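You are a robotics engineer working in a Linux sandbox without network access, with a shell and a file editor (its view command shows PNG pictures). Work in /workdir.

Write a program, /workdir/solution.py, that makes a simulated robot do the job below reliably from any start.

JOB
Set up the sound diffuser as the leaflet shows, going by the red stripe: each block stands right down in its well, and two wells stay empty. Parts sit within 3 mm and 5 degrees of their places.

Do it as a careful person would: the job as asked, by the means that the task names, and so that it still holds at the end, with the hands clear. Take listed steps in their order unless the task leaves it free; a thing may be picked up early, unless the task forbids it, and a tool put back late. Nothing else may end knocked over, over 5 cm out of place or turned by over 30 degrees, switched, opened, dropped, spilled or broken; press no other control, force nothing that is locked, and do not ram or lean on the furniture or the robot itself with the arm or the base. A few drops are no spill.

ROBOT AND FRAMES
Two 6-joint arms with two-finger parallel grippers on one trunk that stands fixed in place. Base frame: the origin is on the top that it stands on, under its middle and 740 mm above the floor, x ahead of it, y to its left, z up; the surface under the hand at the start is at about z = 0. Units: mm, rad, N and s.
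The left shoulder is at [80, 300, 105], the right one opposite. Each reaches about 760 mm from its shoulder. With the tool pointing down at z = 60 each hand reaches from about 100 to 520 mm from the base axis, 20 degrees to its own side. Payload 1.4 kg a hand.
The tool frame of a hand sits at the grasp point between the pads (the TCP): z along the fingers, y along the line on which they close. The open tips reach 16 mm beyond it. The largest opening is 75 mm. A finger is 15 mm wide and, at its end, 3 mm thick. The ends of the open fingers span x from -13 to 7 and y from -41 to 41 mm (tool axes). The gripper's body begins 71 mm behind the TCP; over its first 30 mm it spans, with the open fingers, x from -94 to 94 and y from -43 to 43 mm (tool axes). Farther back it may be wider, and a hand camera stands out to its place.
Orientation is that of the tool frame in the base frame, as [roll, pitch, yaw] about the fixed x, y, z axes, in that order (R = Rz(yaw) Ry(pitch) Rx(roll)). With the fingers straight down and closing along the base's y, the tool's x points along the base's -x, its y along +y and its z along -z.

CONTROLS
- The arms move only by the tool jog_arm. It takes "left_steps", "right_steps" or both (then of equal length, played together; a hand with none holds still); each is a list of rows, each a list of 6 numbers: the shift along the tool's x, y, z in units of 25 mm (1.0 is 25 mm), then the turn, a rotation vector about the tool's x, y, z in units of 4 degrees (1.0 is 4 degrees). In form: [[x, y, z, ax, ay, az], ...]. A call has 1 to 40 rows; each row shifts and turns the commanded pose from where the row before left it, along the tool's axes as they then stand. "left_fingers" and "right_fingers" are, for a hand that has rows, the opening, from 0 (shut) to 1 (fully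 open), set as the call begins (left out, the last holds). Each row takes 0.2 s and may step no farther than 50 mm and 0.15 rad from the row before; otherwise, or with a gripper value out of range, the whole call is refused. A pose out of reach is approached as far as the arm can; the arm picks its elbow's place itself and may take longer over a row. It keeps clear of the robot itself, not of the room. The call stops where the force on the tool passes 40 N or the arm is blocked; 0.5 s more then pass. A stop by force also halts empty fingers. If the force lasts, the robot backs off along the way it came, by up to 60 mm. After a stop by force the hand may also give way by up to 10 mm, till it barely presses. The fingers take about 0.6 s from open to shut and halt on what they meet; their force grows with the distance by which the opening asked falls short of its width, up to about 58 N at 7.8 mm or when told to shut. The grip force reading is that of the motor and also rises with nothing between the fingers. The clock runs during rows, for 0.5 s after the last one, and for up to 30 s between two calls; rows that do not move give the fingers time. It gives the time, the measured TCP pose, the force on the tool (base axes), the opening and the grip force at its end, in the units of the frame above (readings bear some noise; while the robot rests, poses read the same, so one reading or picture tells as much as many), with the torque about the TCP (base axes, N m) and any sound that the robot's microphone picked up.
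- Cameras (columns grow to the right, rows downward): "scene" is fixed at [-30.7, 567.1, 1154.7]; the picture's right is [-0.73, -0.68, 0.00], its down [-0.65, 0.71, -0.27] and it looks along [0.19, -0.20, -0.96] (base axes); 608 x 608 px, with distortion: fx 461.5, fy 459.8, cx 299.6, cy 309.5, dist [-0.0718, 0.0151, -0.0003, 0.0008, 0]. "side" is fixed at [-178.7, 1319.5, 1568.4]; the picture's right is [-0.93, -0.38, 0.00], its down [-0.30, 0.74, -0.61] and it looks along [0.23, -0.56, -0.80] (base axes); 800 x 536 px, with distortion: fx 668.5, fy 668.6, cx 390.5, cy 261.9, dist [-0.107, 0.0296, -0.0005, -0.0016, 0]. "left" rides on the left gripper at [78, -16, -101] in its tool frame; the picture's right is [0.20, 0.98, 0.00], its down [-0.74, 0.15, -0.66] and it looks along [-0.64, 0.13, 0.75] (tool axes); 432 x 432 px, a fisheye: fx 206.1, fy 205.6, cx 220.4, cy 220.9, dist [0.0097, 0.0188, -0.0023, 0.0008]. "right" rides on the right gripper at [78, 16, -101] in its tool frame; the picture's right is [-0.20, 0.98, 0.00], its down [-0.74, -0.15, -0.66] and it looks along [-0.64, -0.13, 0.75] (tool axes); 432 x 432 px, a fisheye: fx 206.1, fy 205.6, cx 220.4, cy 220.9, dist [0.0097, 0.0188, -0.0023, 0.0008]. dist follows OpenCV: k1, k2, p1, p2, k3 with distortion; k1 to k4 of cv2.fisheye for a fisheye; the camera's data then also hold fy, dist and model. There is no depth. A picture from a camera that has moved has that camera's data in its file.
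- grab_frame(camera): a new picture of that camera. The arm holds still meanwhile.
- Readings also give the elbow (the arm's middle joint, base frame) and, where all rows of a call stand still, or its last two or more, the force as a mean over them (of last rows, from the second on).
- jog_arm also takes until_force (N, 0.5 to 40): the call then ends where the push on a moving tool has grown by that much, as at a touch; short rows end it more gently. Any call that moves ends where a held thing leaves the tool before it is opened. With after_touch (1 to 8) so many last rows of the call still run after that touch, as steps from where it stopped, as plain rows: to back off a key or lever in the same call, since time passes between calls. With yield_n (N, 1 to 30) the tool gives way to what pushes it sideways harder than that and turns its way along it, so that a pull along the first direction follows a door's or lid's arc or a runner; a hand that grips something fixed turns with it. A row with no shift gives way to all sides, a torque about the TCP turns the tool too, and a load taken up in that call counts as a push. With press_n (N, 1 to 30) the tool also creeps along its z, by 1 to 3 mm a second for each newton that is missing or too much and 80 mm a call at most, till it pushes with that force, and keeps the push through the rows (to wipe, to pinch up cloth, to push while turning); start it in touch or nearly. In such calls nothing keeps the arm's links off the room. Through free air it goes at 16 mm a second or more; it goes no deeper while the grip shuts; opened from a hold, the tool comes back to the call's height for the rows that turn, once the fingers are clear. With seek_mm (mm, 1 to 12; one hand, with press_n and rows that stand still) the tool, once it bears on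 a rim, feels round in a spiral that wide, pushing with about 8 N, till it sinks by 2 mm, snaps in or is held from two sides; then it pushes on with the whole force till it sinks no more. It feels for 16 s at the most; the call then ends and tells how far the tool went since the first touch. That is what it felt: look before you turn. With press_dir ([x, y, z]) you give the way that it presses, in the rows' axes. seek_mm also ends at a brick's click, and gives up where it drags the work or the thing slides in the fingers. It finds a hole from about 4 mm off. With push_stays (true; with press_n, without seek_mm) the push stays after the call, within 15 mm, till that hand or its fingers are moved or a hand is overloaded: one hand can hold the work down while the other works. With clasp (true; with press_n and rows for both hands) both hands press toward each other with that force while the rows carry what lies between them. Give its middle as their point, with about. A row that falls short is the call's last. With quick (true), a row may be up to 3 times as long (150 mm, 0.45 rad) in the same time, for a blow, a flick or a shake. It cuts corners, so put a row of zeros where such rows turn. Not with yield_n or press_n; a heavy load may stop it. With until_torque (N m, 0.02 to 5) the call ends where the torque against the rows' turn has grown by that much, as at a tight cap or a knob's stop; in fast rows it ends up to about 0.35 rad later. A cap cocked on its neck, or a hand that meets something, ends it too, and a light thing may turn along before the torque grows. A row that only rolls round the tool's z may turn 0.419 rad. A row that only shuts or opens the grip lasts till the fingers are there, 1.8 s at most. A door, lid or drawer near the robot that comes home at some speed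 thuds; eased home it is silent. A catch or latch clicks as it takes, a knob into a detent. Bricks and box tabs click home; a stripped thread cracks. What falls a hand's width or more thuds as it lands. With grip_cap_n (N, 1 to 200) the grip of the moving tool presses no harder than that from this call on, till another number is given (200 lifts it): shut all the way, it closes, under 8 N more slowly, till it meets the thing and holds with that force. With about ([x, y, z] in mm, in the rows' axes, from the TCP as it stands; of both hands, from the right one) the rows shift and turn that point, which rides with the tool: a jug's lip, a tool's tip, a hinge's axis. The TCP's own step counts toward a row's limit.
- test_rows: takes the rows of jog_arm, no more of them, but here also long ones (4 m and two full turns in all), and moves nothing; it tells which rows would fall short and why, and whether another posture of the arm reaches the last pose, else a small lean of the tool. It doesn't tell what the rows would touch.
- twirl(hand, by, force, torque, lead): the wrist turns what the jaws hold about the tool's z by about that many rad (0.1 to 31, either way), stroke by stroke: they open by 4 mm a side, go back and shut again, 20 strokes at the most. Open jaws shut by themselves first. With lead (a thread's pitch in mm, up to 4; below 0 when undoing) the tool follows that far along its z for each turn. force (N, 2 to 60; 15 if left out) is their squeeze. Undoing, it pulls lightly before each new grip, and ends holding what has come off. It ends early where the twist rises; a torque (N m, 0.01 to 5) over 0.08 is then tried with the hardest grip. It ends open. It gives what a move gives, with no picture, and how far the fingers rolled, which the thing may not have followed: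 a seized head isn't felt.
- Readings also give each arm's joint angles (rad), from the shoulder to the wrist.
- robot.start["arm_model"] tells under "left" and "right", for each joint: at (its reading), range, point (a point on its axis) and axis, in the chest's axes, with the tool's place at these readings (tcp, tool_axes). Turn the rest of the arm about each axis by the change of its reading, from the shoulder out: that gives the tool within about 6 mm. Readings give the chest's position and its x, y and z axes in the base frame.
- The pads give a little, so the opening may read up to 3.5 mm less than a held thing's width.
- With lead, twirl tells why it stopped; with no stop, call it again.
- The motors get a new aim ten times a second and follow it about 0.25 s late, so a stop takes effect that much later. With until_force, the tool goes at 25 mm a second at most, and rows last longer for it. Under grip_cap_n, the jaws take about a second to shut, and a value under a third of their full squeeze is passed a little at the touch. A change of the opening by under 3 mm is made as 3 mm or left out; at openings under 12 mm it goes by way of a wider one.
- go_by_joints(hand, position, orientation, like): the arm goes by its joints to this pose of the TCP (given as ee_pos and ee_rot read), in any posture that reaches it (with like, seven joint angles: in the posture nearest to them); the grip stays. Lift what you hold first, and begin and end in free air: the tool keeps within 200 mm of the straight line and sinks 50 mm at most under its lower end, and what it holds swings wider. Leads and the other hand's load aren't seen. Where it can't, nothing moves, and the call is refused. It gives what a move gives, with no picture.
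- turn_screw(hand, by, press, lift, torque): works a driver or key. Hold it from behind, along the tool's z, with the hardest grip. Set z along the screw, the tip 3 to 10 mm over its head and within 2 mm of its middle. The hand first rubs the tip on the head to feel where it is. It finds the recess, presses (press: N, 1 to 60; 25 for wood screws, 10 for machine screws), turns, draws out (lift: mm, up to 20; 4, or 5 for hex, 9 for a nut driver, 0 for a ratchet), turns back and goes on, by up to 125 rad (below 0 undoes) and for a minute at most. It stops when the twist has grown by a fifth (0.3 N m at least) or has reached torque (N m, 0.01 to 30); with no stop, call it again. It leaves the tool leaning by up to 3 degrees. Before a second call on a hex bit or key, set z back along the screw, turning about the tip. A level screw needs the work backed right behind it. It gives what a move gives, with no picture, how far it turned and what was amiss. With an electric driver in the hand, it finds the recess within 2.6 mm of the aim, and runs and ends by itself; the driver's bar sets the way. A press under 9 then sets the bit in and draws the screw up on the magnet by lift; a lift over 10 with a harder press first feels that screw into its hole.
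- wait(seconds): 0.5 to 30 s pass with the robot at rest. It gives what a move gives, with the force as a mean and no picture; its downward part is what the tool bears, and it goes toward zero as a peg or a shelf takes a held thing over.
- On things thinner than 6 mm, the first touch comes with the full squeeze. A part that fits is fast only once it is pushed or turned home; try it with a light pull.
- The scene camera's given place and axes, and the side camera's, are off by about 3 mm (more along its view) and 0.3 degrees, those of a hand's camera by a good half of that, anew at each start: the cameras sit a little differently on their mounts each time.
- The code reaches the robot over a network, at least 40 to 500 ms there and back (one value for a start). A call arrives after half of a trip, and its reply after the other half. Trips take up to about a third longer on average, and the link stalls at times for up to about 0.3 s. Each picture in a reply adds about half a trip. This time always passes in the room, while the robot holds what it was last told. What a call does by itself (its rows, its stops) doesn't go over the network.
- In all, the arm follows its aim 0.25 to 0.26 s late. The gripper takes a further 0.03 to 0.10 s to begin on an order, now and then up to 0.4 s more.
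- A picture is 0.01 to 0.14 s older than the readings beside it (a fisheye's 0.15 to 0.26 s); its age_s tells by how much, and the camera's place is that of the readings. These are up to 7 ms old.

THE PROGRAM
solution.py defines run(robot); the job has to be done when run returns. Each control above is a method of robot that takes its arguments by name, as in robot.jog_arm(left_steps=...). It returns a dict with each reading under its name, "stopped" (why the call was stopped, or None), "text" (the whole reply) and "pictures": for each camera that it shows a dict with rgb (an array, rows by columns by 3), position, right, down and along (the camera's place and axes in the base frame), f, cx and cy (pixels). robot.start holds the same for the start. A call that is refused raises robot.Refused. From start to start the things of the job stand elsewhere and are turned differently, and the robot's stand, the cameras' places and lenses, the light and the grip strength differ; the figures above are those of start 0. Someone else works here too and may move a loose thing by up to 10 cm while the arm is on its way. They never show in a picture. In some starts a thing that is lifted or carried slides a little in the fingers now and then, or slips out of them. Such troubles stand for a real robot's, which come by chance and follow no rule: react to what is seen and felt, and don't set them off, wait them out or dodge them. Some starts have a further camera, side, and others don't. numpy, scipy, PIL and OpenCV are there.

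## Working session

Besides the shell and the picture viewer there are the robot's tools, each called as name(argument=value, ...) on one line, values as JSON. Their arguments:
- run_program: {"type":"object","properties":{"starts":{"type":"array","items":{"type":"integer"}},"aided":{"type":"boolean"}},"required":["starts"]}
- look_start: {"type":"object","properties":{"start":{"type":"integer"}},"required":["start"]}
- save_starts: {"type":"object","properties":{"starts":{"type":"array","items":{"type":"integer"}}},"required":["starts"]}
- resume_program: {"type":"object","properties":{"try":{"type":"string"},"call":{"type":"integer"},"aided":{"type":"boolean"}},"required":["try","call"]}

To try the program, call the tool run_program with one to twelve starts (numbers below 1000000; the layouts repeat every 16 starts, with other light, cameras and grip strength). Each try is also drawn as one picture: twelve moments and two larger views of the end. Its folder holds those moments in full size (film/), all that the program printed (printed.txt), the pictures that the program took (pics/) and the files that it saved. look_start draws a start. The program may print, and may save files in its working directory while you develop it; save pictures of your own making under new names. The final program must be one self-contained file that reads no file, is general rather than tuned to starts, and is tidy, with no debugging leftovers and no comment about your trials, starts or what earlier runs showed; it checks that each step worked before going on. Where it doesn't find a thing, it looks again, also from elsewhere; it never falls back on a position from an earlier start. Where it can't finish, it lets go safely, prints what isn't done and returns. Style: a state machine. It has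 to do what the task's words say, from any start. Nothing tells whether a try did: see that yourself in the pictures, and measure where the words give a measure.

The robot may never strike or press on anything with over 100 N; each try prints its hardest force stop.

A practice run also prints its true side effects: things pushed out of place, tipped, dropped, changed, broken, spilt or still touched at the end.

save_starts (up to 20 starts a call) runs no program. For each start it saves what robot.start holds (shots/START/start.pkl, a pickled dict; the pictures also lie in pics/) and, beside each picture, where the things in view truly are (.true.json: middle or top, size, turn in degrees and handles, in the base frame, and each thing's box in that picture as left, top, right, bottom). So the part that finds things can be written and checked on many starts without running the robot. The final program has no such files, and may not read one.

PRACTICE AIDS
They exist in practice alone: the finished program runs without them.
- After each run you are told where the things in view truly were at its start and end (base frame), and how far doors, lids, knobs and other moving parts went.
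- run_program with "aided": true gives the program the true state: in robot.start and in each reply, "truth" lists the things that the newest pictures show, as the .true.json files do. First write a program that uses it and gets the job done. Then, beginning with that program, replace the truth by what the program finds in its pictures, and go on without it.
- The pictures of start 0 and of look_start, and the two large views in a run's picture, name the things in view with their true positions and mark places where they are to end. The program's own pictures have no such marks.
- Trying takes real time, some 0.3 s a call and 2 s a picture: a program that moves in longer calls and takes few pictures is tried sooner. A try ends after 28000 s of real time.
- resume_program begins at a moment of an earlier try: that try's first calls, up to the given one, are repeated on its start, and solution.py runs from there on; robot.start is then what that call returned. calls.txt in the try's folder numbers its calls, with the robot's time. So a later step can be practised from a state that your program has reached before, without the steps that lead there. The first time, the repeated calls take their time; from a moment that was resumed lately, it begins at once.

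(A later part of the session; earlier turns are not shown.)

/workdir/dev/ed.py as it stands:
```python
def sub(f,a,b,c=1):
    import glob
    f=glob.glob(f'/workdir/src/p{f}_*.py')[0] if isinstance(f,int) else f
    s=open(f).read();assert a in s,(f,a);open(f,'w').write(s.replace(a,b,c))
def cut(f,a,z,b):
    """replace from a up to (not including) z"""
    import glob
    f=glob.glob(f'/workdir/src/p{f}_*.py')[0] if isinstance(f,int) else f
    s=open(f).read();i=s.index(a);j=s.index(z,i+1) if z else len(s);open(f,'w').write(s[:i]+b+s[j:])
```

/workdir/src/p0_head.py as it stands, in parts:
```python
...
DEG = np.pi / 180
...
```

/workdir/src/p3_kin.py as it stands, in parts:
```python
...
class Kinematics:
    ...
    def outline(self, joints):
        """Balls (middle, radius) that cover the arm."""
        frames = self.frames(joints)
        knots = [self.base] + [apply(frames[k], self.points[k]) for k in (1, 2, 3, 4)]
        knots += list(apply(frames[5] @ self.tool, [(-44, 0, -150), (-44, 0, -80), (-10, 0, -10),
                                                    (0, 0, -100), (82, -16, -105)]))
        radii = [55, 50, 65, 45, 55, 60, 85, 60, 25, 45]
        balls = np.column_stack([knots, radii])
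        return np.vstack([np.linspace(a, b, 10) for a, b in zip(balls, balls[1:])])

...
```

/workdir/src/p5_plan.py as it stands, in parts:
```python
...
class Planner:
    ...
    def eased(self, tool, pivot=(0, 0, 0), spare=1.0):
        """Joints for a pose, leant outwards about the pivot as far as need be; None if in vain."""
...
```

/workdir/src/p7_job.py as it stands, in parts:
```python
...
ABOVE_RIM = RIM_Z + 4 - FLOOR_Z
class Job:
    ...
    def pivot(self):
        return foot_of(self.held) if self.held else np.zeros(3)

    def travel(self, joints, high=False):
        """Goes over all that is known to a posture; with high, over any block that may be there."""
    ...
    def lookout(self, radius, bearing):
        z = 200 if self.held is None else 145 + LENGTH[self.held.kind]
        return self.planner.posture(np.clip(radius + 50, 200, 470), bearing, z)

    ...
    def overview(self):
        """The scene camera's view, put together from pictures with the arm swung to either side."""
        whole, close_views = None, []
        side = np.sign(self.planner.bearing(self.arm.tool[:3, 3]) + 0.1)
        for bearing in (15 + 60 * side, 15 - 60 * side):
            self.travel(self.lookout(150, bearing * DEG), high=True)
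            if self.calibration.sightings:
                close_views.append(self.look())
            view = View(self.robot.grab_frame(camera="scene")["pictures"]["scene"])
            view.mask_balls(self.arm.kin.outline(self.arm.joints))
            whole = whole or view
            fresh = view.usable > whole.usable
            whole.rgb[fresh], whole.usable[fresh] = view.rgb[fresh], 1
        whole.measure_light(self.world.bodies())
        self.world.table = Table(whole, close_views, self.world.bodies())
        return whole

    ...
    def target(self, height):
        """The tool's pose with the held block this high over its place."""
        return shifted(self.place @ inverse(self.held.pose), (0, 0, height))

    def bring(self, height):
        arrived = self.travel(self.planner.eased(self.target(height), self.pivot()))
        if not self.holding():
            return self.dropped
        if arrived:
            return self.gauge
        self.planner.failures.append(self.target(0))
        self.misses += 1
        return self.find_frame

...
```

```bash
cd /workdir && cat src/p4*.py src/p5*.py src/p6*.py
```

```text
class Calibration:
    """What lies between the arm's readings and the truth.

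    errors holds six offsets of the joints, a twist of the arm's mounting, a twist of the hand
    camera on its mount, and the share by which the arm sags more than usual.
    """

    PRIOR = np.r_[np.array([1.5, 1.5, 1.5, 3.5, 3.5, 3.5]) * DEG,
                  8, 8, 5, np.array([0.5, 1.5, 0.1]) * DEG, 2, 2, 2, [0.25 * DEG] * 3, 0.3]
    PLAY = spread(0.8, 0.6, 0.2, 0.25)
    SAG = np.array([0, 0.025, 0, 0.135, 0.075, 0]) / 1000  # for each mm of the hand's lever

    def __init__(self, kin, camera):
        self.kin, self.mount = kin, inverse(kin.tool) @ camera
        self.forget()

    def forget(self):
        self.errors, self.covariance = 0 * self.PRIOR, np.diag(self.PRIOR ** 2)
        self.sightings = []

    def _offsets(self, joints, errors):
        return errors[:6] + (1 + errors[18]) * self.SAG * self.kin.levers(joints)

    def _mounting(self, errors):
        """The arm's true pose, such that errors[6:9] is the tool's offset at the start."""
        axes = turn(errors[9:12])
        bent = self.kin.forward(self.kin.at + self._offsets(self.kin.at, errors))[:3, 3]
        return pose(self.kin.tool[:3, 3] + errors[6:9] - axes @ bent, axes)

    def tool(self, joints, errors=None):
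        """True tool poses for joint readings."""
        errors = self.errors if errors is None else errors
        return self._mounting(errors) @ self.kin.forward(joints + self._offsets(joints, errors))

    def joints(self, tool):
        """Joint readings for true tool poses."""
        true = self.kin.inverse(inverse(self._mounting(self.errors)) @ tool)
        return true - self._offsets(true - self.errors[:6], self.errors)

    def camera(self, joints, errors=None):
        errors = self.errors if errors is None else errors
        return self.tool(joints, errors) @ nudged(self.mount, errors[12:18])

    def _jacobian(self, joints):
        here = self.camera(joints)
        return np.column_stack([twist_between(here, self.camera(joints, self.errors + step))
                                for step in np.diag(self.PRIOR / 100)]) / (self.PRIOR / 100)

    def doubt(self, joints):
        """Covariance of the camera's pose."""
        J = self._jacobian(joints)
        return J @ self.covariance @ J.T + self.PLAY

    def learn(self, joints, camera):
        """Takes in where the camera truly was; returns the worst misfit so far, in deviations."""
        self.sightings.append((joints, camera))
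        weight = np.diag(self.PLAY) ** -0.5
        for _ in range(3):
            J = np.vstack([weight[:, None] * self._jacobian(q) for q, _ in self.sightings])
            misfit = np.concatenate([weight * twist_between(self.camera(q), seen)
                                     for q, seen in self.sightings])
            self.covariance = np.linalg.inv(J.T @ J + np.diag(self.PRIOR ** -2))
            self.errors = self.errors + self.covariance @ (J.T @ misfit
                                                           - self.errors / self.PRIOR ** 2)
        return np.abs(misfit).max()


class Arm:
    """Moves one arm along paths of joint readings, making up for the joints' friction."""

    FULL_OPENING = 75.0
    FRICTION = np.array([7, 7, 10, 8, 8, 8]) / 1000
    SHAKE = np.array([10, 7, -9, 14, 14, 14]) / 1000
    EASY_REACH = 240.0  # beyond it, the friction of shoulder and elbow grows with their load
    SETTLING = (2, -1.8, 1.6, -1.4, 1.2, -1, 0.8, -0.6, 0.3, 0, 0)

    def __init__(self, robot, hand):
        self.robot, self.hand = robot, hand
        self.kin = Kinematics(robot.start, hand)
        self.calibration = Calibration(self.kin, View(robot.start["pictures"][hand]).pose)
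        self._read(robot.start)
        self.aim = self.kin.tool

    def _read(self, reply):
        axes = Rotation.from_euler("xyz", reply[self.hand + "_ee_rot"]).as_matrix()
        self.joints = self.kin.inverse(pose(reply[self.hand + "_ee_pos"], axes))
        self.opening = reply[self.hand + "_width"]
        self.reply = reply

    @property
    def tool(self):
        return self.calibration.tool(self.joints)

    def _play(self, aims):
        """Sends one row for each set of joint angles; False if the arm didn't get through."""
        for first in range(0, len(aims), 40):
            poses = [self.aim, *self.kin.forward(aims[first:first + 40])]
            steps = [inverse(a) @ b for a, b in zip(poses, poses[1:])]
            rows = [np.r_[T[:3, 3] / 25, turn_of(T[:3, :3]) / (4 * DEG)].tolist() for T in steps]
            try:
                reply = self.robot.jog_arm(**{self.hand + "_steps": rows})
            except self.robot.Refused:
                return False
            self._read(reply)
            self.aim = poses[-1]
            if reply["stopped"] or any("out of reach" in key for key in reply):
                self.aim = self.kin.forward(self.joints)
                return False
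        return True

    def _paced(self, leg, pace):
        """Joint angles along a leg, row by row, starting and ending gently."""
        poses = self.kin.forward(leg)
        steps = np.array([twist_between(a, b) for a, b in zip(poses, poses[1:])])
        length = np.maximum(norm(steps[:, :3]), 280 * norm(steps[:, 3:]))
        length = np.r_[0, np.cumsum(length + 1e-6)]
        rows = int(np.pi / 2 * length[-1] / pace) + 1
        marks = length[-1] * np.sin(np.arange(1, rows + 1) / rows * np.pi / 2) ** 2
        return np.column_stack([np.interp(marks, length, angles) for angles in leg.T])

    def follow(self, legs, pace, shake=0.0, settle=True):
        """Goes along the legs at up to pace mm a row; False if the arm was stopped.

        A slight shake of the joints frees them of their friction. With settle one fades out at
        the end, and with shake one lasts all the way.
        """
        path = np.vstack([self._paced(leg, pace) for leg in legs])
        if shake:
            lead = np.outer(shake * (-1.0) ** np.arange(len(path), 0, -1), self.SHAKE)
        else:
            lead = self.FRICTION * np.clip(1000 * np.diff(path, 1, 0, [self.joints]), -1, 1)
        settling = self.SETTLING if settle else (0,)
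        lead = np.vstack([lead, np.outer(settling, self.SHAKE)])
        path = np.vstack([path] + [path[-1]] * len(settling))
        reach = norm((self.kin.forward(path)[:, :3, 3] - self.kin.base)[:, :2])
        lead[:, 1:3] *= np.maximum(1, reach / self.EASY_REACH)[:, None]
        return self._play(path + lead)

    def short_of(self, joints):
        return norm((self.kin.forward(joints) - self.kin.forward(self.joints))[:3, 3])

    def trim(self):
        """Brings the aim in line with where the arm has settled; False if something holds it."""
        error = twist_between(self.aim, self.kin.forward(self.joints))
        size = norm(error[:3])
        self.aim = nudged(self.aim, error * np.repeat((0.4, 0.2), 3) / max(1, size / 6))
        return size < 15

    def fingers(self, opening):
        share = float(np.clip(opening / self.FULL_OPENING, 0, 1))
        self._read(self.robot.jog_arm(**{self.hand + "_steps": [[0.0] * 6] * 3,
                                         self.hand + "_fingers": share}))

    def look(self):
        """A view of the hand camera at its calibrated pose."""
        view = View(self.robot.grab_frame(camera=self.hand)["pictures"][self.hand])
        self.joints = self.kin.inverse(view.pose @ inverse(self.calibration.mount))
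        view.pose = self.calibration.camera(self.joints)
        view.mask_gripper(self.tool, self.opening)
        return view


# ---------------------------------------------------------------- planning

CAMERA_CASE = pose((80, -16, -104), turn((-0.6, -0.49, 1.3)))
PICK_OPENING, RELEASE_OPENING = 48.0, 46.0
HOVER = 42.0
TRAVEL_GAP, LEAST_GAP = 15.0, 2.0

# Ways to hold a block, by its end or from its side: the fingers' lean from its axis, the grasp
# point's depth below its end, and that point's setback from the axis.
GRASPS = np.array([*itertools.product(range(-28, 90, 4), (3, 9, 15), (0, 7)),
                   *itertools.product(range(40, 91, 5), (18, 30, 60), (7, 13, 19)),
                   *itertools.product(range(-85, -39, 5), (18, 30, 60), (-7, -13, -19))]
                  ) * (DEG, 1, 1)
GRASP_MERIT = (0.1 * np.minimum(GRASPS[:, 1] - 15, 0) - 0.015 * np.square(GRASPS[:, 2])
               - np.minimum(12 * np.square(GRASPS[:, 0] - 10 * DEG), 8))


def grasp_poses(kind):
    """The tool's pose in a block, for each grasp."""
    return np.array([pose((-setback, 0, max(0, LENGTH[kind] / 2 - depth)), tool_axes(0, lean))
                     for lean, depth, setback in GRASPS])


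def hand_cloud(opening):
    """Points on the fingers, the gripper's body and the camera (tool frame)."""
    parts = [box_skin((-94, -43, -101), (8, 43, -71), 11),
             box_skin((-80, -36, -200), (-8, 36, -110), 24),
             apply(CAMERA_CASE, box_skin((-17, -14, -12), (17, 14, 12), 9))]
    for z in np.arange(16, -71, -7):
        back = np.interp(z, (-58, 16), (-92, -4))
        thickness = np.interp(z, (-54, -36, 16), (24, 21, 3))
        section = box_skin((back, opening / 2, z), (7, opening / 2 + thickness, z), 11)
        parts += [section, section * (1, -1, 1)]
    return np.vstack(parts)


def clearance(tools, cloud, bodies, enough=25.0):
    """For each tool pose, the gap between a cloud that it carries and the table or any body."""
    points = cloud @ tools[:, :3, :3].transpose(0, 2, 1) + tools[:, None, :3, 3]
    gaps = np.minimum(points[..., 2], enough)
    low, high = points.min(1), points.max(1)
    for body in bodies:
        corners = body.corners()
        start, end = corners.min(0) - enough, corners.max(0) + enough
        for k in np.flatnonzero(((high > start) & (low < end)).all(1)):
            near = ((points[k] > start) & (points[k] < end)).all(1)
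            gaps[k, near] = np.minimum(gaps[k, near], body.distance(points[k, near]))
    return gaps.min(1)


def raised(tools, height):
    """Tool poses drawn back from a grasp: upwards, but along the faces that the fingers hold."""
    across = tools[..., :3, 1]
    up = (0, 0, 1) - across * across[..., 2:]
    out = tools.copy()
    out[..., :3, 3] += height * up / (norm(up)[..., None] + 1e-9)
    return out


class Planner:
    """Finds grasps and clear paths for an arm. Merits are zero at best and -inf if impossible."""

    def __init__(self, calibration):
        self.calibration, self.kin = calibration, calibration.kin
        self.failures = []  # tool poses that have been tried in vain

    def possible(self, joints, spare=1.0):
        """Whether the joints are in their ranges and the hand camera is clear of the arm."""
        frames = self.kin.frames(np.nan_to_num(joints))
        camera, shoulder, elbow = (
            frames[..., link, :3, :3] @ point + frames[..., link, :3, 3] for link, point in
            ((5, apply(self.kin.tool, self.calibration.mount[:3, 3])),
             (1, self.kin.points[1]), (1, self.kin.points[2])))
        clear = self.kin.slack(joints) > 0.01 + 0.03 * spare
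        for end, least in ((self.kin.base, 77.0), (elbow, 53.0)):
            link, offset = end - shoulder, camera - shoulder
            share = np.clip((offset * link).sum(-1) / (link * link).sum(-1), 0, 1)
            clear &= norm(offset - share[..., None] * link) > least + 5 * spare
        return clear & (joints[..., 2] < 2.7 - 0.05 * spare)

    def bearing(self, point):
        return np.arctan2(*(point - self.kin.base)[1::-1])

    def eased(self, tool, pivot=(0, 0, 0), spare=1.0):
        """Joints for a pose, leant outwards about the pivot as far as need be; None if in vain."""
        point = apply(tool, pivot)
        axis = turn((0, 0, self.bearing(point))) @ (0, -1, 0)
        leans = np.tile(np.eye(4), (46, 1, 1))
        leans[:, :3, :3] = turn(np.outer(np.arange(46) * 1.5 * DEG, axis))
        joints = self.calibration.joints(pose(point) @ leans @ pose(-point) @ tool)
        possible = np.flatnonzero(self.possible(joints, spare))
        return joints[possible[0]] if len(possible) else None

    def posture(self, radius, bearing, z, lean=10 * DEG):
        place = self.kin.base + turn((0, 0, bearing)) @ (radius, 0, z)
        return self.eased(pose(place, tool_axes(bearing, lean)))

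    def column(self, joints, pivot, top):
        """Joints that take the pivot straight up to the height top, or as far as it goes."""
        tool, path = self.calibration.tool(joints), [joints]
        rise = max(0.0, top - apply(tool, pivot)[2])
        for height in np.linspace(0, rise, int(np.ceil(rise / 10)) + 1)[1:]:
            joints = self.eased(shifted(tool, (0, 0, height)), pivot, 0.5)
            if joints is None:
                break
            path.append(joints)

    def line(self, joints, goal, pivot):
        """Joints that take the pivot straight to where a pose has it; None if the arm can't."""
        way = apply(self.calibration.tool(joints), pivot) - apply(goal, pivot)
        path = [self.eased(shifted(goal, share * way), pivot, 0)
                for share in np.linspace(1, 0, int(norm(way) / 6) + 2)[1:]]
        return None if any(step is None for step in path) else np.array([joints] + path)

    def route(self, start, goal, cloud, pivot, bodies):
        """Legs up, across and down between two postures, as low as is safe; None if none is."""
        best, best_gap = None, 4.0
        for top in np.arange(40, 290, 15):
            up, down = self.column(start, pivot, top), self.column(goal, pivot, top)[::-1]
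            across = np.linspace(up[-1], down[0], int(norm(up[-1] - down[0]) / 0.04) + 2)
            if not self.possible(across[2:-1], 0).all():
                continue
            gap = clearance(self.calibration.tool(across), cloud, bodies).min()
            if gap > best_gap:
                best, best_gap = [leg for leg in (up, across, down) if len(leg) > 1], gap
            if gap >= TRAVEL_GAP:
                break
        return best

    def rate(self, tools, bodies, opening, rise):
        """The merit of each pose: how well the hand fits there and can rise straight from it."""
        flat = tools.reshape(-1, 4, 4)
        merit, joints = np.full(len(flat), -np.inf), self.calibration.joints(flat)
        possible = self.possible(joints) & self.possible(self.calibration.joints(raised(flat, 25)))
        flat, joints = flat[possible], joints[possible]
        gaps = clearance(flat, hand_cloud(opening), bodies, LEAST_GAP + 10) - LEAST_GAP
        flaws = 25 - 8 * np.sqrt(np.abs(gaps)) + np.abs(joints[:, 5])
        flaws += 10 * np.maximum(0.2 - self.kin.slack(joints), 0)
        for height in np.linspace(25, rise, 5)[1:]:
            flaws += 3 * ~self.possible(self.calibration.joints(raised(flat, height)))
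        for failure in self.failures:
            change = (flat - failure) / (0.5, 0.5, 0.5, 30)
            flaws += 10 * np.exp(-np.square(change).sum((1, 2)))
        merit[possible] = np.where(gaps > 0, -flaws, -np.inf)
        return merit.reshape(tools.shape[:-2])

    def rate_grasps(self, block, bodies, opening, rise):
        """For each grasp, its merit from the best side of the block, and the tool's pose there."""
        tools = (block.pose @ SYMMETRIES)[:, None] @ grasp_poses(block.kind)
        merit = self.rate(tools, bodies, opening, rise)
        fits = np.isfinite(merit)
        eyes = (raised(tools[fits], HOVER) @ CAMERA_CASE)[:, :3, 3]
        sight = np.linspace(eyes, tools[fits][:, :3, 3], 14)[:-2]
        hidden = np.min([body.distance(sight).min(0) for body in bodies], 0) < 4
        merit[fits] -= 5 * hidden
        return merit.max(0) + GRASP_MERIT, tools[merit.argmax(0), np.arange(len(GRASPS))]

    def rate_wells(self, world, wells, but=None):
        """The merit of each grasp at each of these wells."""
        return np.array([self.rate_grasps(world.block_in(well), world.bodies(but), RELEASE_OPENING,
                                          world.rise(well))[0] for well in wells])

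    def rate_pick(self, world, block):
        return self.rate_grasps(block, world.obstacles(but=block), PICK_OPENING, HOVER)

    def parking_places(self, world, kind):
        """Blocks that stand or lie, turned this way and that, on the freest spots of the table."""
        bearings = np.repeat(np.arange(-90, 131, 8) * DEG, 4)
        spots = self.kin.base + np.resize((210, 260, 310, 360), (len(bearings), 1)) * np.transpose(
            [np.cos(bearings), np.sin(bearings), 0 * bearings])
        room = np.min([np.minimum(world.table.room_at(spots), 110)]
                      + [body.distance(spots) for body in world.bodies()], 0)
        room -= 0.05 * np.abs(norm(spots - self.kin.base) - 260)
        places, half = [], LENGTH[kind] / 2
        for _ in range(2):
            k = room.argmax()
            for yaw in bearings[k] + np.arange(0, 180, 30) * DEG:
                if room[k] > SIDE + 10 and yaw < bearings[k] + 80 * DEG:
                    places.append(level_pose(*spots[k, :2], half, yaw))
                if room[k] > half + 20:
                    places.append(level_pose(*spots[k, :2], SIDE / 2, yaw) @ LYING)
            room[norm(spots - spots[k]) < 120] = 0
        return [make_block(kind, place) for place in places]

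    def detours(self, world, block):
        """Places where a block can be set down and taken again in another way.

        Returns these, the merit of the best way on from each, and that of each grasp.
        """
        places = self.parking_places(world, block.kind)
        worth = self.rate_wells(world, world.open_wells(block.kind), but=block).max(0)
        merits = np.reshape([self.rate_pick(world, place)[0] for place in places], (-1, len(worth)))
        for _ in range(3):
            onward = (merits + worth).max(1) - 10
            worth = np.vstack([worth, merits + onward[:, None]]).max(0)
        return places, onward, worth


# ---------------------------------------------------------------- what stands where

class World:
    """The things on the table, as far as they have been seen."""

    def __init__(self):
        self.table = self.frame = self.leaflet = None
        self.plan, self.trays, self.loose, self.seated = {}, [], [], []

    def block_in(self, well):
        kind = self.plan[well]
        return make_block(kind, self.frame.pose @ well_pose(well, FLOOR_Z + LENGTH[kind] / 2))

    def bodies(self, but=None):
        things = [self.frame, self.leaflet] + self.trays + self.loose
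        return ([thing for thing in things if thing is not None and thing is not but]
                + [self.block_in(well) for well in self.seated if well != but])

    def obstacles(self, but=None):
        return self.bodies(but) + [self.table]

    def open_wells(self, kind):
        return [well for well in self.plan if self.plan[well] == kind and well not in self.seated]

    def due(self):
        """The kind of block that the leaflet's current step is about; None after the last."""
        return next((kind for kind in ORDER if self.open_wells(kind)), None)

    def missing(self, in_hand=()):
        """The kinds of which fewer blocks are known than are still needed."""
        kinds = [block.kind for block in [*self.loose, *in_hand]]
        return [kind for kind in ORDER if kinds.count(kind) < len(self.open_wells(kind))]

    def astray(self):
        """The loose blocks that lie over the wells, the uppermost first."""
        return sorted((block for block in self.loose
                       if self.frame.distance(block.skin() * (1, 1, 0) + (0, 0, RIM_Z)).min() < 1),
                      key=lambda block: -block.centre[2])

    def rise(self, well):
        """How far a block has to rise from its well to be clear of all round it."""
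        return 14 + max([RIM_Z - FLOOR_Z] + [LENGTH[self.plan[other]] for other in self.seated
                                             if 0 < norm(np.subtract(other, well)) < 1.5])

    def near(self, point, reach):
        return [block for block in self.loose if norm((block.centre - point)[:2]) < reach]

    def confirm(self, views, blocks):
        """Refits those of these blocks that the views show and forgets those that are gone.

        Returns the ones that fit, and those whose colour is there but whose edges aren't.
        """
        fitting, doubtful = [], []
        for block in sorted(blocks, key=lambda b: norm(b.centre - views[0].pose[:3, 3])):
            others = self.bodies(but=block)
            colour, showing = colour_evidence(views, block, others)
            if showing < 0.5:
                continue
            rest = at_rest(block, self.trays)
            seen = block.at(block.pose if rest is None else rest)
            doubt = spread(2, 1.5, 2, 3) if rest is None else spread(3, 0.8, 0.3, 4)
            trust = match_block(views, seen, others, doubt)
            if trust:
                block.pose, block.trust, block.seen_close = seen.pose, trust, True
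                fitting.append(block)
            elif colour < 0.3:
                self.loose.remove(block)
            else:
                doubtful.append(block)
        return fitting, doubtful

    def take_stock(self, view):
        """Brings the standing blocks up to date with a view."""
        def near(block):
            return not view.fisheye or norm(block.centre - view.pose[:3, 3]) < 380

        for block in self.confirm([view], list(filter(near, self.loose)))[1]:
            if not block.seen_close:
                self.loose.remove(block)
        for block in filter(near, find_standing(view, self.bodies())):
            block.seen_close = view.fisheye
            self.loose.append(block)
        self.loose.sort(key=lambda block: -block.trust - block.seen_close)
        self.loose = [block for kind in ORDER for block in
                      [b for b in self.loose if b.kind == kind][:len(self.open_wells(kind))]]

    def stray(self, views, kind):
        return StrayColour(views, kind, self.bodies(), self.table)

    def examine(self, views, point):
        """Brings the blocks round a point up to date, however they lie; returns those found."""
        found, doubtful = self.confirm(views, self.near(point, 200))
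        self.loose = [block for block in self.loose if block not in doubtful]
        while True:
            strays = [self.stray(views, kind) for kind in self.missing()]
            finds = [stray.block_near(spot) for stray in strays
                     for spot in [s for s in stray.spots() if norm((s - point)[:2]) < 220][:3]]
            block = max(filter(None, finds), key=lambda find: find.trust, default=None)
            if block is None:
                break
            wells = [w for w in self.open_wells(block.kind) if block.offset(self.block_in(w)) < 5]
            self.seated += wells
            self.loose += [] if wells else [block]
            found.append(block)
        for block in doubtful:
            if block.kind in self.missing() and overlap(block, self.bodies()) < 6:
                self.loose.append(block)
        return found

    def check_seats(self, views, wells):
        """Counts those wells as open again whose blocks are seen not to be right down in them."""
        for well in list(wells):
            block, others = self.block_in(well), self.bodies(but=well)
            colour, showing = colour_evidence(views, block, others)
            in_place = match_block(views, self.block_in(well), others, spread(0.5, 0.3, 0.3, 1))
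            elsewhere = match_block(views, block, others, spread(2, 6, 4, 3))
            moved = elsewhere > max(1.3, in_place + 0.15) and block.offset(self.block_in(well)) > 6
            if moved or showing > 0.3 and colour < 0.1:
                self.seated.remove(well)

    def find_frame(self, view, others):
        blocks = [block.at(inverse(self.frame.pose) @ block.pose)
                  for block in map(self.block_in, self.seated)]
        frame = find_frame(view, blocks, others)
        self.frame = frame or self.frame
        return frame is not None

    def match_frame(self, view, others, doubt, reach):
        """Moves the view's camera till the frame and its blocks fit; False if they don't."""
        blocks = [(self.block_in(well), spread(0.5, 0.3, 0.3, 1)) for well in self.seated]
        fit = Fit([view], [(self.frame, None)] + blocks, [*others, *self.trays, *self.loose],
                  (reach, 5, 3), 3000 if reach > 20 else 600, camera=doubt)
        return fit.share() > 0.5 and fit.count() > 60

    def track_frame(self, view, others=()):
        """The frame's pose, tilt and all, as this view has it; None if it isn't about its place.

        The view's camera is then set where it stands relative to the frame.
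        """
        camera = view.pose
        found = self.match_frame(view, others, spread(2.5, 1.5, 0.4, 0.7), 14)
        seen, view.pose = camera @ inverse(view.pose) @ self.frame.pose, camera
        change = twist_between(self.frame.pose, seen)
        if not found or norm(change[:3]) > 12 or norm(change[3:]) > 3 * DEG:
            return None
        self.frame.pose = level_pose(*seen[:2, 3], 0, yaw_of(seen))
        view.pose = self.frame.pose @ inverse(seen) @ camera
        return seen
```

```bash
cd /workdir && cat dev/hooks.py dev/jobhooks.py dev/drag.py dev/lib.py dev/sum.py dev/see.py; cat dev/t34.py dev/t35.py; ls runs | tail -12
```

```text
# ======== development hooks
import pickle, time, traceback
np.set_printoptions(suppress=True, precision=1, linewidth=190)
LOGF=__import__('sys').stdout if globals().get('REPLAY') else open('log.txt','w')
def say(*a): print(*a,file=LOGF,flush=True)
U6=np.r_[1,1,1,DEG,DEG,DEG]
class Rec:
    def __init__(s,r): s.r=r;s.start=r.start;s.Refused=r.Refused;s.log=[];s.t=0;s.snaps=[]
    def __getattr__(s,n):
        def f(**k):
            try: d=getattr(s.r,n)(**k)
            except s.Refused as e: say('   !! REFUSED',e);raise
            s.t=d.get('time_s',s.t)
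            e={a:b for a,b in d.items() if a!='pictures'}
            e['pictures']={c:{**p,'rgb':cv2.imencode('.png',p['rgb'])[1]} for c,p in d.get('pictures',{}).items()}
            s.log.append((n,k,e))
            odd={a:b for a,b in d.items() if b and not a.startswith(('left_','right_','chest','left joints','right joints')) and a not in('text','time_s','pictures','truth')}
            if odd: say('   !!',len(s.log),n,str(odd)[:300])
            return d
        return f
def hook(cls,name,after):
    get,put=(globals().__getitem__,globals().__setitem__) if cls is None else (lambda n:getattr(cls,n),lambda n,v:setattr(cls,n,v))
    f=get(name)
    def g(*a,**k):
        r=f(*a,**k);after(r,*a,**k);return r
    g.__name__=name;put(name,g)
LAST={};FITS=[]
def pstr(plan): return plan and ' '.join(''.join(plan.get((r,c),'.')[0] for c in range(5)) for r in range(4))
def bstr(b): return f"{b.kind[0]}({b.centre[0]:.0f},{b.centre[1]:.0f},{b.centre[2]:.0f}|{wrap(yaw_of(b.pose),np.pi/2)/DEG:.0f},{tilt_of(b.pose)/DEG:.0f}|{b.trust:.1f})"
hook(Fit,'__init__',lambda r,s,*a,**k:(LAST.update(fit=s),FITS.append(s),FITS.__delitem__(slice(0,-5))))
def fstr(f): return f"{f.count(f.bodies[0])}/{f.share(f.bodies[0]):.2f}"+(f"/{f.share():.2f}" if len(f.bodies)>1 else '')
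hook(Calibration,'learn',lambda r,s,q,c:say('   cal',len(REC.log),fstr(LAST['fit']),round(r,1),s.errors/np.r_[[DEG]*6,U6,U6,1]))
hook(None,'read_leaflet',lambda r,v:r[0] and say('   leaflet',pstr(r[0]),r[1].centre))
def _diff(name):
    f=getattr(World,name)
    def g(s,v,*a,**k):
        old={id(b):(b,b.pose) for b in s.loose};r=f(s,v,*a,**k);now={id(b) for b in s.loose}
        say('  ',name,len(REC.log),len(s.loose),' '.join(['-'+bstr(b) for i,(b,_) in old.items() if i not in now]+['+'+bstr(b) for b in s.loose if id(b) not in old]
            +[f'~{bstr(b)}{norm(b.centre-old[id(b)][1][:3,3]):.0f}' for b in s.loose if name=='confirm' and id(b) in old and norm(b.centre-old[id(b)][1][:3,3])>4]),
            [t.centre[:2].tolist() for t in s.trays] if name=='take_stock' and not v.fisheye else 'doubt '+' '.join(map(bstr,r[1])) if name=='confirm' and r[1] else '')
        return r
    setattr(World,name,g)
_diff('take_stock');_diff('confirm');_diff('examine')
def _fol(r,s,legs,*a,**k):
    say('   move',len(REC.log),'t',REC.t,s.tool[:3,3],'err',twist_between(s.kin.forward(legs[-1][-1]),s.kin.forward(s.joints))/U6,'F',s.reply['left_ft_force'],'w',s.opening,'' if r else 'FAILED')
hook(Arm,'follow',_fol)
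hook(Arm,'fingers',lambda r,s,o,**k:say('   fingers',o,s.opening,s.reply['left_finger_force'],s.reply.get('left_mean force')))
hook(Planner,'route',lambda r,s,a,b,*x:r is None and say('   NO ROUTE',a,b))
hook(Planner,'line',lambda r,s,a,b,p:r is None and say('   NO LINE',a,b[:3,3]))
#JOBHOOKS
def run(robot):
    global REC
    REC=Rec(robot);t=time.time()
    try: Job(REC).run()
    except Exception: traceback.print_exc(file=LOGF);print('CRASH')
    finally:
        print('END t',REC.t,'calls',len(REC.log),'real',round(time.time()-t),'cpu',round(time.process_time()))
        if not globals().get('REPLAY'): pickle.dump(dict(start=robot.start,log=REC.log,snaps=REC.snaps),open('log.pkl','wb'))
def hstr(h): return f"{h.centre} {np.arctan2(h.pose[0,2],-h.pose[2,2])/DEG:.1f}"
hook(None,'match_load',lambda r,v,h,*a:say('   load',len(REC.log),hstr(h),'->',hstr(r),f'd {r.offset(h):.1f} trust {r.trust:.2f}',' '.join(map(fstr,FITS[-3:]))))
hook(Stuck,'__init__',lambda r,s,m:say('Stuck:',m))
hook(World,'check_seats',lambda r,s,v,w:say('   seats',len(REC.log),len(v),len(s.seated)))
hook(Job,'aim',lambda r,s,v:say('   aim',len(REC.log),r,foot_of(s.load()[0])-foot_of(s.held.at(s.place)),fstr(LAST['fit']),s.world.frame.centre[:2],round(yaw_of(s.world.frame.pose)/DEG,1)))
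def _state(r,s,n):
    x=''
    if n=='park' and s.held: x=bstr(s.held.at(s.place))+f' lean {tilt_of(s.target(0))/DEG:.0f}'
    if n in('choose','approach','rearrange') and s.block is not None and r and r.__name__ in('approach','take'):
        T=s.block.pose@s.grasp
        x=f"{bstr(s.block)} {s.well} grasp {s.grasp[:3,3]} lean {tilt_of(T)/DEG:.0f} head {np.arctan2(-T[0,1],T[1,1])/DEG:.0f} gap {clearance(T[None],hand_cloud(PICK_OPENING),s.world.bodies(but=s.block))}"
    say(n.upper(),len(REC.log),'->',r and r.__name__,x)
for _n in 'withdraw find_frame calibrate read_plan survey search choose rearrange approach take missed dropped carry park gauge align insert release set_down inspect give_up finish'.split():
    hook(Job,_n,lambda r,s,_n=_n:_state(r,s,_n))
def _bd(b): return None if b is None else (b.kind,b.pose.copy(),b.trust)
def _snap(r,s):
    w=s.world
    REC.snaps.append(dict(n=len(REC.log),by=[f.name for f in traceback.extract_stack() if hasattr(Job,f.name)],errors=s.calibration.errors.copy(),joints=s.arm.joints.copy(),opening=s.arm.opening,
        frame=_bd(w.frame),leaflet=_bd(w.leaflet),trays=list(map(_bd,w.trays)),loose=list(map(_bd,w.loose)),seated=list(w.seated),plan=w.plan,held=_bd(s.held),block=_bd(s.block),well=s.well,
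        whole=None if r.fisheye else (cv2.imencode('.png',r.rgb.astype(np.uint8))[1],cv2.imencode('.png',r.usable)[1])))
hook(Job,'look',_snap);hook(Job,'overview',_snap)

_release=Job.release
def release(s):
    if not hasattr(s,'drags'):
        rng=np.random.default_rng(int(abs(s.robot.start['pictures']['scene']['position'][0])*100));g=rng.choice([-1,1])
        s.drags={int(rng.integers(0,7)):(50,6*g),int(rng.integers(7,15)):(-rng.uniform(45,85),-9*g)}
    w=s.world
    if len(w.seated) not in s.drags: return _release(s)
    d,a=s.drags.pop(len(w.seated));F=w.frame.pose;T=s.arm.tool
    path=[s.arm.joints]+[s.calibration.joints(nudged(F,np.r_[d*k,0,0,0,0,a*k*DEG])@inverse(F)@T) for k in np.linspace(0,1,12)[1:]]
    ok=np.cumprod([1]+[s.planner.possible(q,0.5) for q in path[1:]])
    if ok.sum()<5: s.drags[len(w.seated)+1]=(d,a);return _release(s)
    s.arm.follow([np.array(path)[ok>0]],5)
    s.arm.follow([np.array([s.arm.joints]*2)],5)
    s.place=s.load()[0].pose;s.let_go();w.seated.append(s.well)
    say('DRAG',len(REC.log),d,a)
    return s.choose
Job.release=release
import glob,sys,pickle,time,json,os
os.environ.setdefault('OMP_NUM_THREADS','1');os.environ.setdefault('OPENBLAS_NUM_THREADS','1')
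sys.path.insert(0,'/workdir/dev')
for _f in sorted(glob.glob('/workdir/src/p*.py')): exec(compile(open(_f).read(),_f,'exec'))
from mont import mont
np.set_printoptions(suppress=True,precision=2,linewidth=170)
def logpics(run,cam='left'):
    D=pickle.load(open(f'/workdir/runs/{run}/log.pkl','rb'))
    return [(e['d']['pictures'][cam],e) for e in D['log'] if e['kind']=='pic' and e['cam']==cam],D
def rd(d,h='left'): return pose(d[h+'_ee_pos'],Rotation.from_euler('xyz',d[h+'_ee_rot']).as_matrix())
def draw(view,bodies=(),fit=None,s=2,crop=None):
    im=view.rgb[...,::-1].astype(np.uint8).copy();im[view.usable==0]=(im[view.usable==0]*[1,.6,.6]).astype(np.uint8)
    im=cv2.resize(im,None,fx=s,fy=s,interpolation=cv2.INTER_CUBIC)
    def P(p): return tuple(int(v) for v in np.rint(((np.clip(p,-2000,2000)+.5)*s-.5)*16))
    if bodies:
        e=Edges(view,bodies,[],6.5)
        for p in e.pixel: cv2.circle(im,P(p),10,(255,0,255),-1,cv2.LINE_AA,4)
    if fit:
        e=fit.edges
        for p,g in zip(e.pixel,fit.good): cv2.circle(im,P(p),14,(0,255,0) if g else (0,0,255),-1,cv2.LINE_AA,4)
    if crop is not None: im=im[int(crop[1]*s):int(crop[3]*s),int(crop[0]*s):int(crop[2]*s)]
    return im[::-1,::-1].copy() if view.fisheye else im
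KIND={'short block':'white','medium block':'orange','long block':'teal','extra long block':'brown'}
def truth_bodies(things,fill=True):
    fr=None;bl=[]
    for t in things:
        if 'frame' in t['name']: fr=make_frame(level_pose(*t['centre'][:2],0,(t['yaw']+90)*DEG))
        elif t['name'] in KIND: bl.append(make_block(KIND[t['name']],level_pose(*t['centre'][:2],sum(t['foot_top_z'])/2,t['yaw']*DEG)))
    if fill and len(bl)==15:
        def ex(a,b,k): return make_block('brown',level_pose(*(a.centre+(a.centre-b.centre)*k)[:2],65,0))
        bl+=[ex(bl[13],bl[14],1),ex(bl[12],bl[11],1),ex(bl[12],bl[11],2)]
    return fr,bl
def shot(i,cam='scene'):
    d=pickle.load(open(f'/workdir/shots/{i}/start.pkl','rb'))
    if cam not in d['pictures']: return None,None,None,d
    return (View(d['pictures'][cam]),*truth_bodies(json.load(open(f'/workdir/shots/{i}/pics/000_scene.true.json'))['things']),d)
def load(run):
    d=sorted(glob.glob(f'/workdir/runs/{run}*'))[-1]
    D=pickle.load(open(d+'/log.pkl','rb'))
    for n,k,e in D['log']:
        for p in e['pictures'].values(): p['rgb']=cv2.imdecode(p['rgb'],1)
    return D

def _mk(t):
    if t is None: return None
    b={'frame':make_frame,'leaflet':make_leaflet,'tray':make_tray}.get(t[0],lambda p:make_block(t[0],p))(t[1]);b.trust=t[2];return b
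def snap(D,n):
    """view, world, snapshot at call n"""
    s=next(s for s in D['snaps'] if s['n']==n);st=D['start'];e=D['log'][n-1][2]
    w=World();w.frame=_mk(s['frame']);w.leaflet=_mk(s['leaflet']);w.trays=list(map(_mk,s['trays']));w.loose=list(map(_mk,s['loose']));w.seated=list(s['seated']);w.plan=s['plan'] or {}
    kin=Kinematics(st,'left');cal=Calibration(kin,View(st['pictures']['left']).pose);e_=s['errors'];cal.errors=e_ if len(e_)==19 else np.r_[e_[:9],0,0,0,e_[9:15],-1]
    s=dict(s,cal=cal,tool=cal.tool(s['joints']),held=_mk(s['held']),block=_mk(s['block']))
    if s['whole']:
        v=View(e['pictures']['scene']);v.rgb=cv2.imdecode(s['whole'][0],1).astype(np.float32);v.usable=cv2.imdecode(s['whole'][1],0)
    else:
        v=View(e['pictures']['left']);v.pose=cal.camera(s['joints']);v.mask_gripper(s['tool'],s['opening'])
    v.measure_light(w.bodies())
    if s['whole']: w.table=Table(v,[],w.bodies())
    else:
        k=[x['n'] for x in D['snaps'] if x['whole'] and x['n']<n]
        if k:
            if ('tab',k[-1]) not in D: D['tab',k[-1]]=snap(D,k[-1])[1].table
            w.table=D['tab',k[-1]]
    return v,w,s
def load_case(c):
    v=View(c['pic']);v.pose=c['pose'];v.usable=c['usable'].copy();v.light=c['light']
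    return v,_mk(c['held']),c['tool'],list(map(_mk,c['bodies']))
import sys,re,glob
# one line per block: states in short
S=dict(CHOOSE='C',APPROACH='A',TAKE='T',CARRY='c',GAUGE='g',ALIGN='a',INSERT='I',RELEASE='R',SURVEY='',SEARCH='[S]',REARRANGE='X',PARK='p',SET_DOWN='D',MISSED='[M]',FIND_FRAME='[F]',DROPPED='[DROP]',CALIBRATE='[cal]',READ_PLAN='[read]',WITHDRAW='',FINISH='[fin]')
for d in sorted(sum((glob.glob(f'/workdir/runs/{a}*') for a in sys.argv[1:]),[])):
    out=''
    for l in open(d+'/log.txt'):
        m=re.match(r'([A-Z_]+) (\d+) -> (\w+) ?(.*)',l)
        if m:
            out+=S.get(m[1],'['+m[1].lower()+']')
            if m[1]=='APPROACH' and m[3]=='take': out+='<'+m[4][0]+''.join(re.findall(r'\((\d), (\d)\)',m[4])[0] if re.findall(r'\((\d), (\d)\)',m[4]) else '')+'>'
            if m[1]=='RELEASE': out+=m[2]+' '
        elif l.startswith('   aim'): out+='.'
        elif '!!' in l: out+='!'
        elif 'NO ROUTE' in l or 'NO LINE' in l: out+='?'
        elif re.match(r'\S*(Error|Stuck|Refused)',l): out+=' '+l.strip()
    print(d.split('/')[-1],out)
exec(open('/workdir/dev/lib.py').read())
# see.py run [raw] [full] n...
a=sys.argv[2:];raw='raw' in a;full='full' in a;D=load(sys.argv[1]);ims=[]
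for n in [int(x) for x in a if x.isdigit()]:
    v,w,s=snap(D,n);B=w.bodies()+([s['held'].at(s['tool']@s['held'].pose)] if s['held'] else [])
    if raw: v.usable[:]=1
    im=draw(v,() if raw else B,crop=None if full or not v.fisheye else (66,0,366,260))
    if ims: im=cv2.resize(im,ims[0].shape[1::-1])
    cv2.putText(im,str(n),(5,25),0,.8,(0,0,255),2);ims.append(im)
c=min(len(ims),2 if full else 3)
while len(ims)%c: ims.append(0*ims[0])
cv2.imwrite('/workdir/v/a.png',np.vstack([np.hstack(ims[i:i+c]) for i in range(0,len(ims),c)]))
exec(open('/workdir/dev/lib.py').read())
ims=[];FITS=[]
_i=Fit.__init__
def init(self,*a,**k): _i(self,*a,**k);FITS.append(self)
Fit.__init__=init
for a in sys.argv[1:]:
    r,n=a.split(':');D=load(r)
    v,w,s=snap(D,int(n));L=[s['held'].at(s['tool']@s['held'].pose)] if s['held'] else []
    ok=w.track_frame(v,L);f=FITS[-1];print(a,ok is not None,f.count(),f.share(),v.light)
    ims.append(draw(v,fit=f))
cv2.imwrite('/workdir/v/a.png',np.hstack(ims))
exec(open('/workdir/dev/lib.py').read())
ims=[]
for r in sys.argv[1:]:
    D=load(r);st=D['start'];kin=Kinematics(st,'left')
    for n in (4,6):
        v=View(D['log'][n-1][2]['pictures']['scene']);q=kin.inverse(rd(D['log'][n-2][2]))
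        v.mask_balls(kin.outline(q));c=v.project((150,300,200)).astype(int)
        im=cv2.copyMakeBorder(draw(v,s=1),300,300,300,300,0);ims.append(im[c[1]+80:c[1]+520,c[0]+80:c[0]+520])
    print(r,v.pose[:3,3])
cv2.imwrite('/workdir/v/a.png',np.vstack([np.hstack(ims[0::2]),np.hstack(ims[1::2])]))
019_start17
019_start18
020_start19
020_start20
020_start21
020_start22
021_start23
021_start24
021_start25
021_start26
021_start27
021_start28
```

```bash
cd /workdir && cp -r src /tmp/src_bak_$(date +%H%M) && python3 - <<'E'
exec(open('/workdir/dev/ed.py').read())
sub(7,"""(15 + 60 * side, 15 - 60 * side):
            self.travel(self.lookout(150, bearing * DEG), high=True)""","""(15 + 75 * side, 15 - 75 * side):
            self.travel(self.lookout(300, bearing * DEG), high=True)""")
sub(3,"radii = [55, 50, 65, 45, 55, 60, 85, 60, 25, 45]","radii = [55, 50, 65, 45, 55, 70, 100, 60, 25, 45]")
sub(7,"""        arrived = self.travel(self.planner.eased(self.target(height), self.pivot()))
""","""        \"\"\"Brings the block this high over its place, or as high as the arm can hold it there.\"\"\"
        postures = (self.planner.eased(self.target(h), self.pivot())
                    for h in np.arange(height, ABOVE_RIM, -6))
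        arrived = self.travel(next((joints for joints in postures if joints is not None), None))
""")
E
python3 dev/sum.py 021; grep -n "FIND_FRAME\|DRAG\|Stuck" runs/021_start2[45]/log.txt | head -40
```

```text
021_start23 [F][cal][read]CA<w01>Tc.g.aIR59 CA<w24>Tc.g.aIR75 CA<w20>Tc.g.aICA<w31>Tc.g...aIR115 CA<w13>Tc.g..aIR133 CA<o33>Tc.g...aIR152 CA<o10>Tc.g..aIR171 CA<o04>Tc.g...aIR193 CA<o12>Tc.g..aIR212 CA<t30>Tc.g..aIR230 CA<t34>Tc.g.aIR246 CA<t23>Tc.g.aIR263 CA<t11>Tc.g....aIc.g.aIR292 CA<b32>Tc.g.aIR308 CA<b03>Tc.g..aI!CA<b00>Tc.g..ac.g.ac.g.ac.g.ac.g.ac.g.ac.g.acpgDCA<b00>Tc.g.ac.g.ac.g.ac.g.ac.g.ac.g.ac.g.acpgDCA<b00>Tc.g..ac.g.ac.g.ac.g.ac.g.ac.g.ac.g.acpgDCA<b00>Tc.g..ac.g.ac.g.ac.g.ac.g.ac.g.a Stuck: could not set the held block down[give_up][fin]
021_start24 [F][cal][read]CA<w24>Tc.g..aIR60 CA[M][S]CA<w01>Tc.g..aICA<w20>Tc.g[F]c.g.aIR113 CA<w31>Tc.g.aIR129 CA<w13>Tc.g..aIR147 CA<o33>Tc.g.aIR162 CA<o10>Tc.g.aIR179 CA<o04>Tc.g.aICA<o12>Tc.g[F]c.g.aIR218 CA<t30>Tc.g.aIR234 CA<t34>Tc.g.aIR249 CA<t23>Tc.g.aIR266 CA<t11>Tc.g!....aIR288 CA<b32>Tc.g.aIR305 CA<b03>Tc.g..aIR323 CA<b21>Tc.g..aIR342 CA<b00>Tc[F] Stuck: could not find the frame[give_up][fin]
021_start25 [F][cal][read]CA<w01>Tc.g.aICA<w13>Tc.g[F]c.g.aIR76 CA[M][S]CA<w24>Tc.g.aIR110 CA<w31>Tc.g.aIR125 CA<w20>Tc.g.aIR142 CA<o33>Tc.g...aIR161 CA<o10>Tc.g.aIR178 CA<o04>Tc.g.aIR196 CA<o12>Tc.g..aIR214 CA<t30>Tc.g..aIR232 CA<t23>Tc.g...aICA<t34>T[M][S]CA<t34>Tc.g[F]c.g...aIc.g.aIR311 CA<t11>Tc..gc.g.aIR330 CA<b32>Tc.g..aIR348 CA<b14>Tc.g...aIR368 CA<b21>Tc.g..aIR386 CA<b00>Tc[F] Stuck: could not find the frame[give_up][fin]
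021_start26 [F] Stuck: could not find the frame[give_up][fin]
021_start27 [F][cal][read][S]CA<w01>Tc.g.aIR90 CA<w13>Tc.g.aIR106 CA<w24>Tc.g..aIR126 CA<w31>Tc.g.aIR141 CA<w20>Tc.g.aIR157 CA<o33>Tc.g.aIR172 CA<o10>Tc.g.aICA<o04>T!c[DROP][S]CA<o12>Tc.g[F]c.g..aIR235 CXA<o>TcpgDCA<o04>Tc.g..aIR267 CA<t30>Tc.g.aIR284 CA<t34>Tc.g.aICA<t23>Tc.g.aIR317 CA<t11>Tc.g....aIc.g..aIc.g.aIc.g.aIR360 CA<b32>Tc.g...aIR381 CA<b03>Tc.g.aIR396 CA<b00>Tc.g.aIR412 CA<b21>Tc.g.aIR429 CA<b14>Tc.g...aIR449 C[inspect][fin]
021_start28 [F][cal][read]CA<w24>Tc.g..aIR60 CA<w20>Tc.g.aIR77 CA<w31>Tc.g.aIR94 CA<w01>Tc.g.aIR110 CA<w13>Tc.g.aIR126 CA<o33>Tc.g...aIR145 CA<o10>Tc.g.aI!CA<o04>Tc.g..aIR182 CA<o12>Tc.g.aIR198 CA<t30>Tc.g.aIR214 CA<t34>Tc.g.aIc..gc.g.aIR240 CA<t23>Tc.g.aIR257 CA<t11>Tc..gc.g...aIR282 CA<b32>Tc.g.aIR298 CA<b03>Tc.g.aICA<b00>Tc.g[F]c.g..ac.g.ac.g.ac.g.ac.g.ac.g.aIc.g.acpgDCA<b21>Tc.g..aIR394 CA<b00>Tc.g!..ac.g.ac.g.ac.g.ac.g.ac..gc.g.ac.g.ac.g.ac.g.ac.g.ac.g.acpgDCA<b00>Tc.?.gc.g.ac.g.ac.g.ac.g.ac.g.ac.g.ac.g.acpgDCA<b00>Tc.g..ac.g.ac.g.ac.g.ac.g.ac.g.aIc.g.acpgDCA<b00>T Stuck: could not set the held block down[give_up][fin]
runs/021_start24/log.txt:6:FIND_FRAME 6 -> calibrate 
runs/021_start24/log.txt:115:DRAG 94 50 -6
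runs/021_start24/log.txt:130:FIND_FRAME 105 -> carry 
runs/021_start24/log.txt:266:DRAG 198 -62.39441836108468 9
runs/021_start24/log.txt:282:FIND_FRAME 209 -> carry 
runs/021_start24/log.txt:511:FIND_FRAME 392 -> find_frame 
runs/021_start24/log.txt:531:Stuck: could not find the frame
runs/021_start25/log.txt:6:FIND_FRAME 6 -> calibrate 
runs/021_start25/log.txt:71:DRAG 57 50 -6
runs/021_start25/log.txt:86:FIND_FRAME 68 -> carry 
runs/021_start25/log.txt:344:DRAG 252 -80.172619835856 9
runs/021_start25/log.txt:379:FIND_FRAME 289 -> carry 
runs/021_start25/log.txt:556:FIND_FRAME 436 -> find_frame 
runs/021_start25/log.txt:576:Stuck: could not find the frame
```

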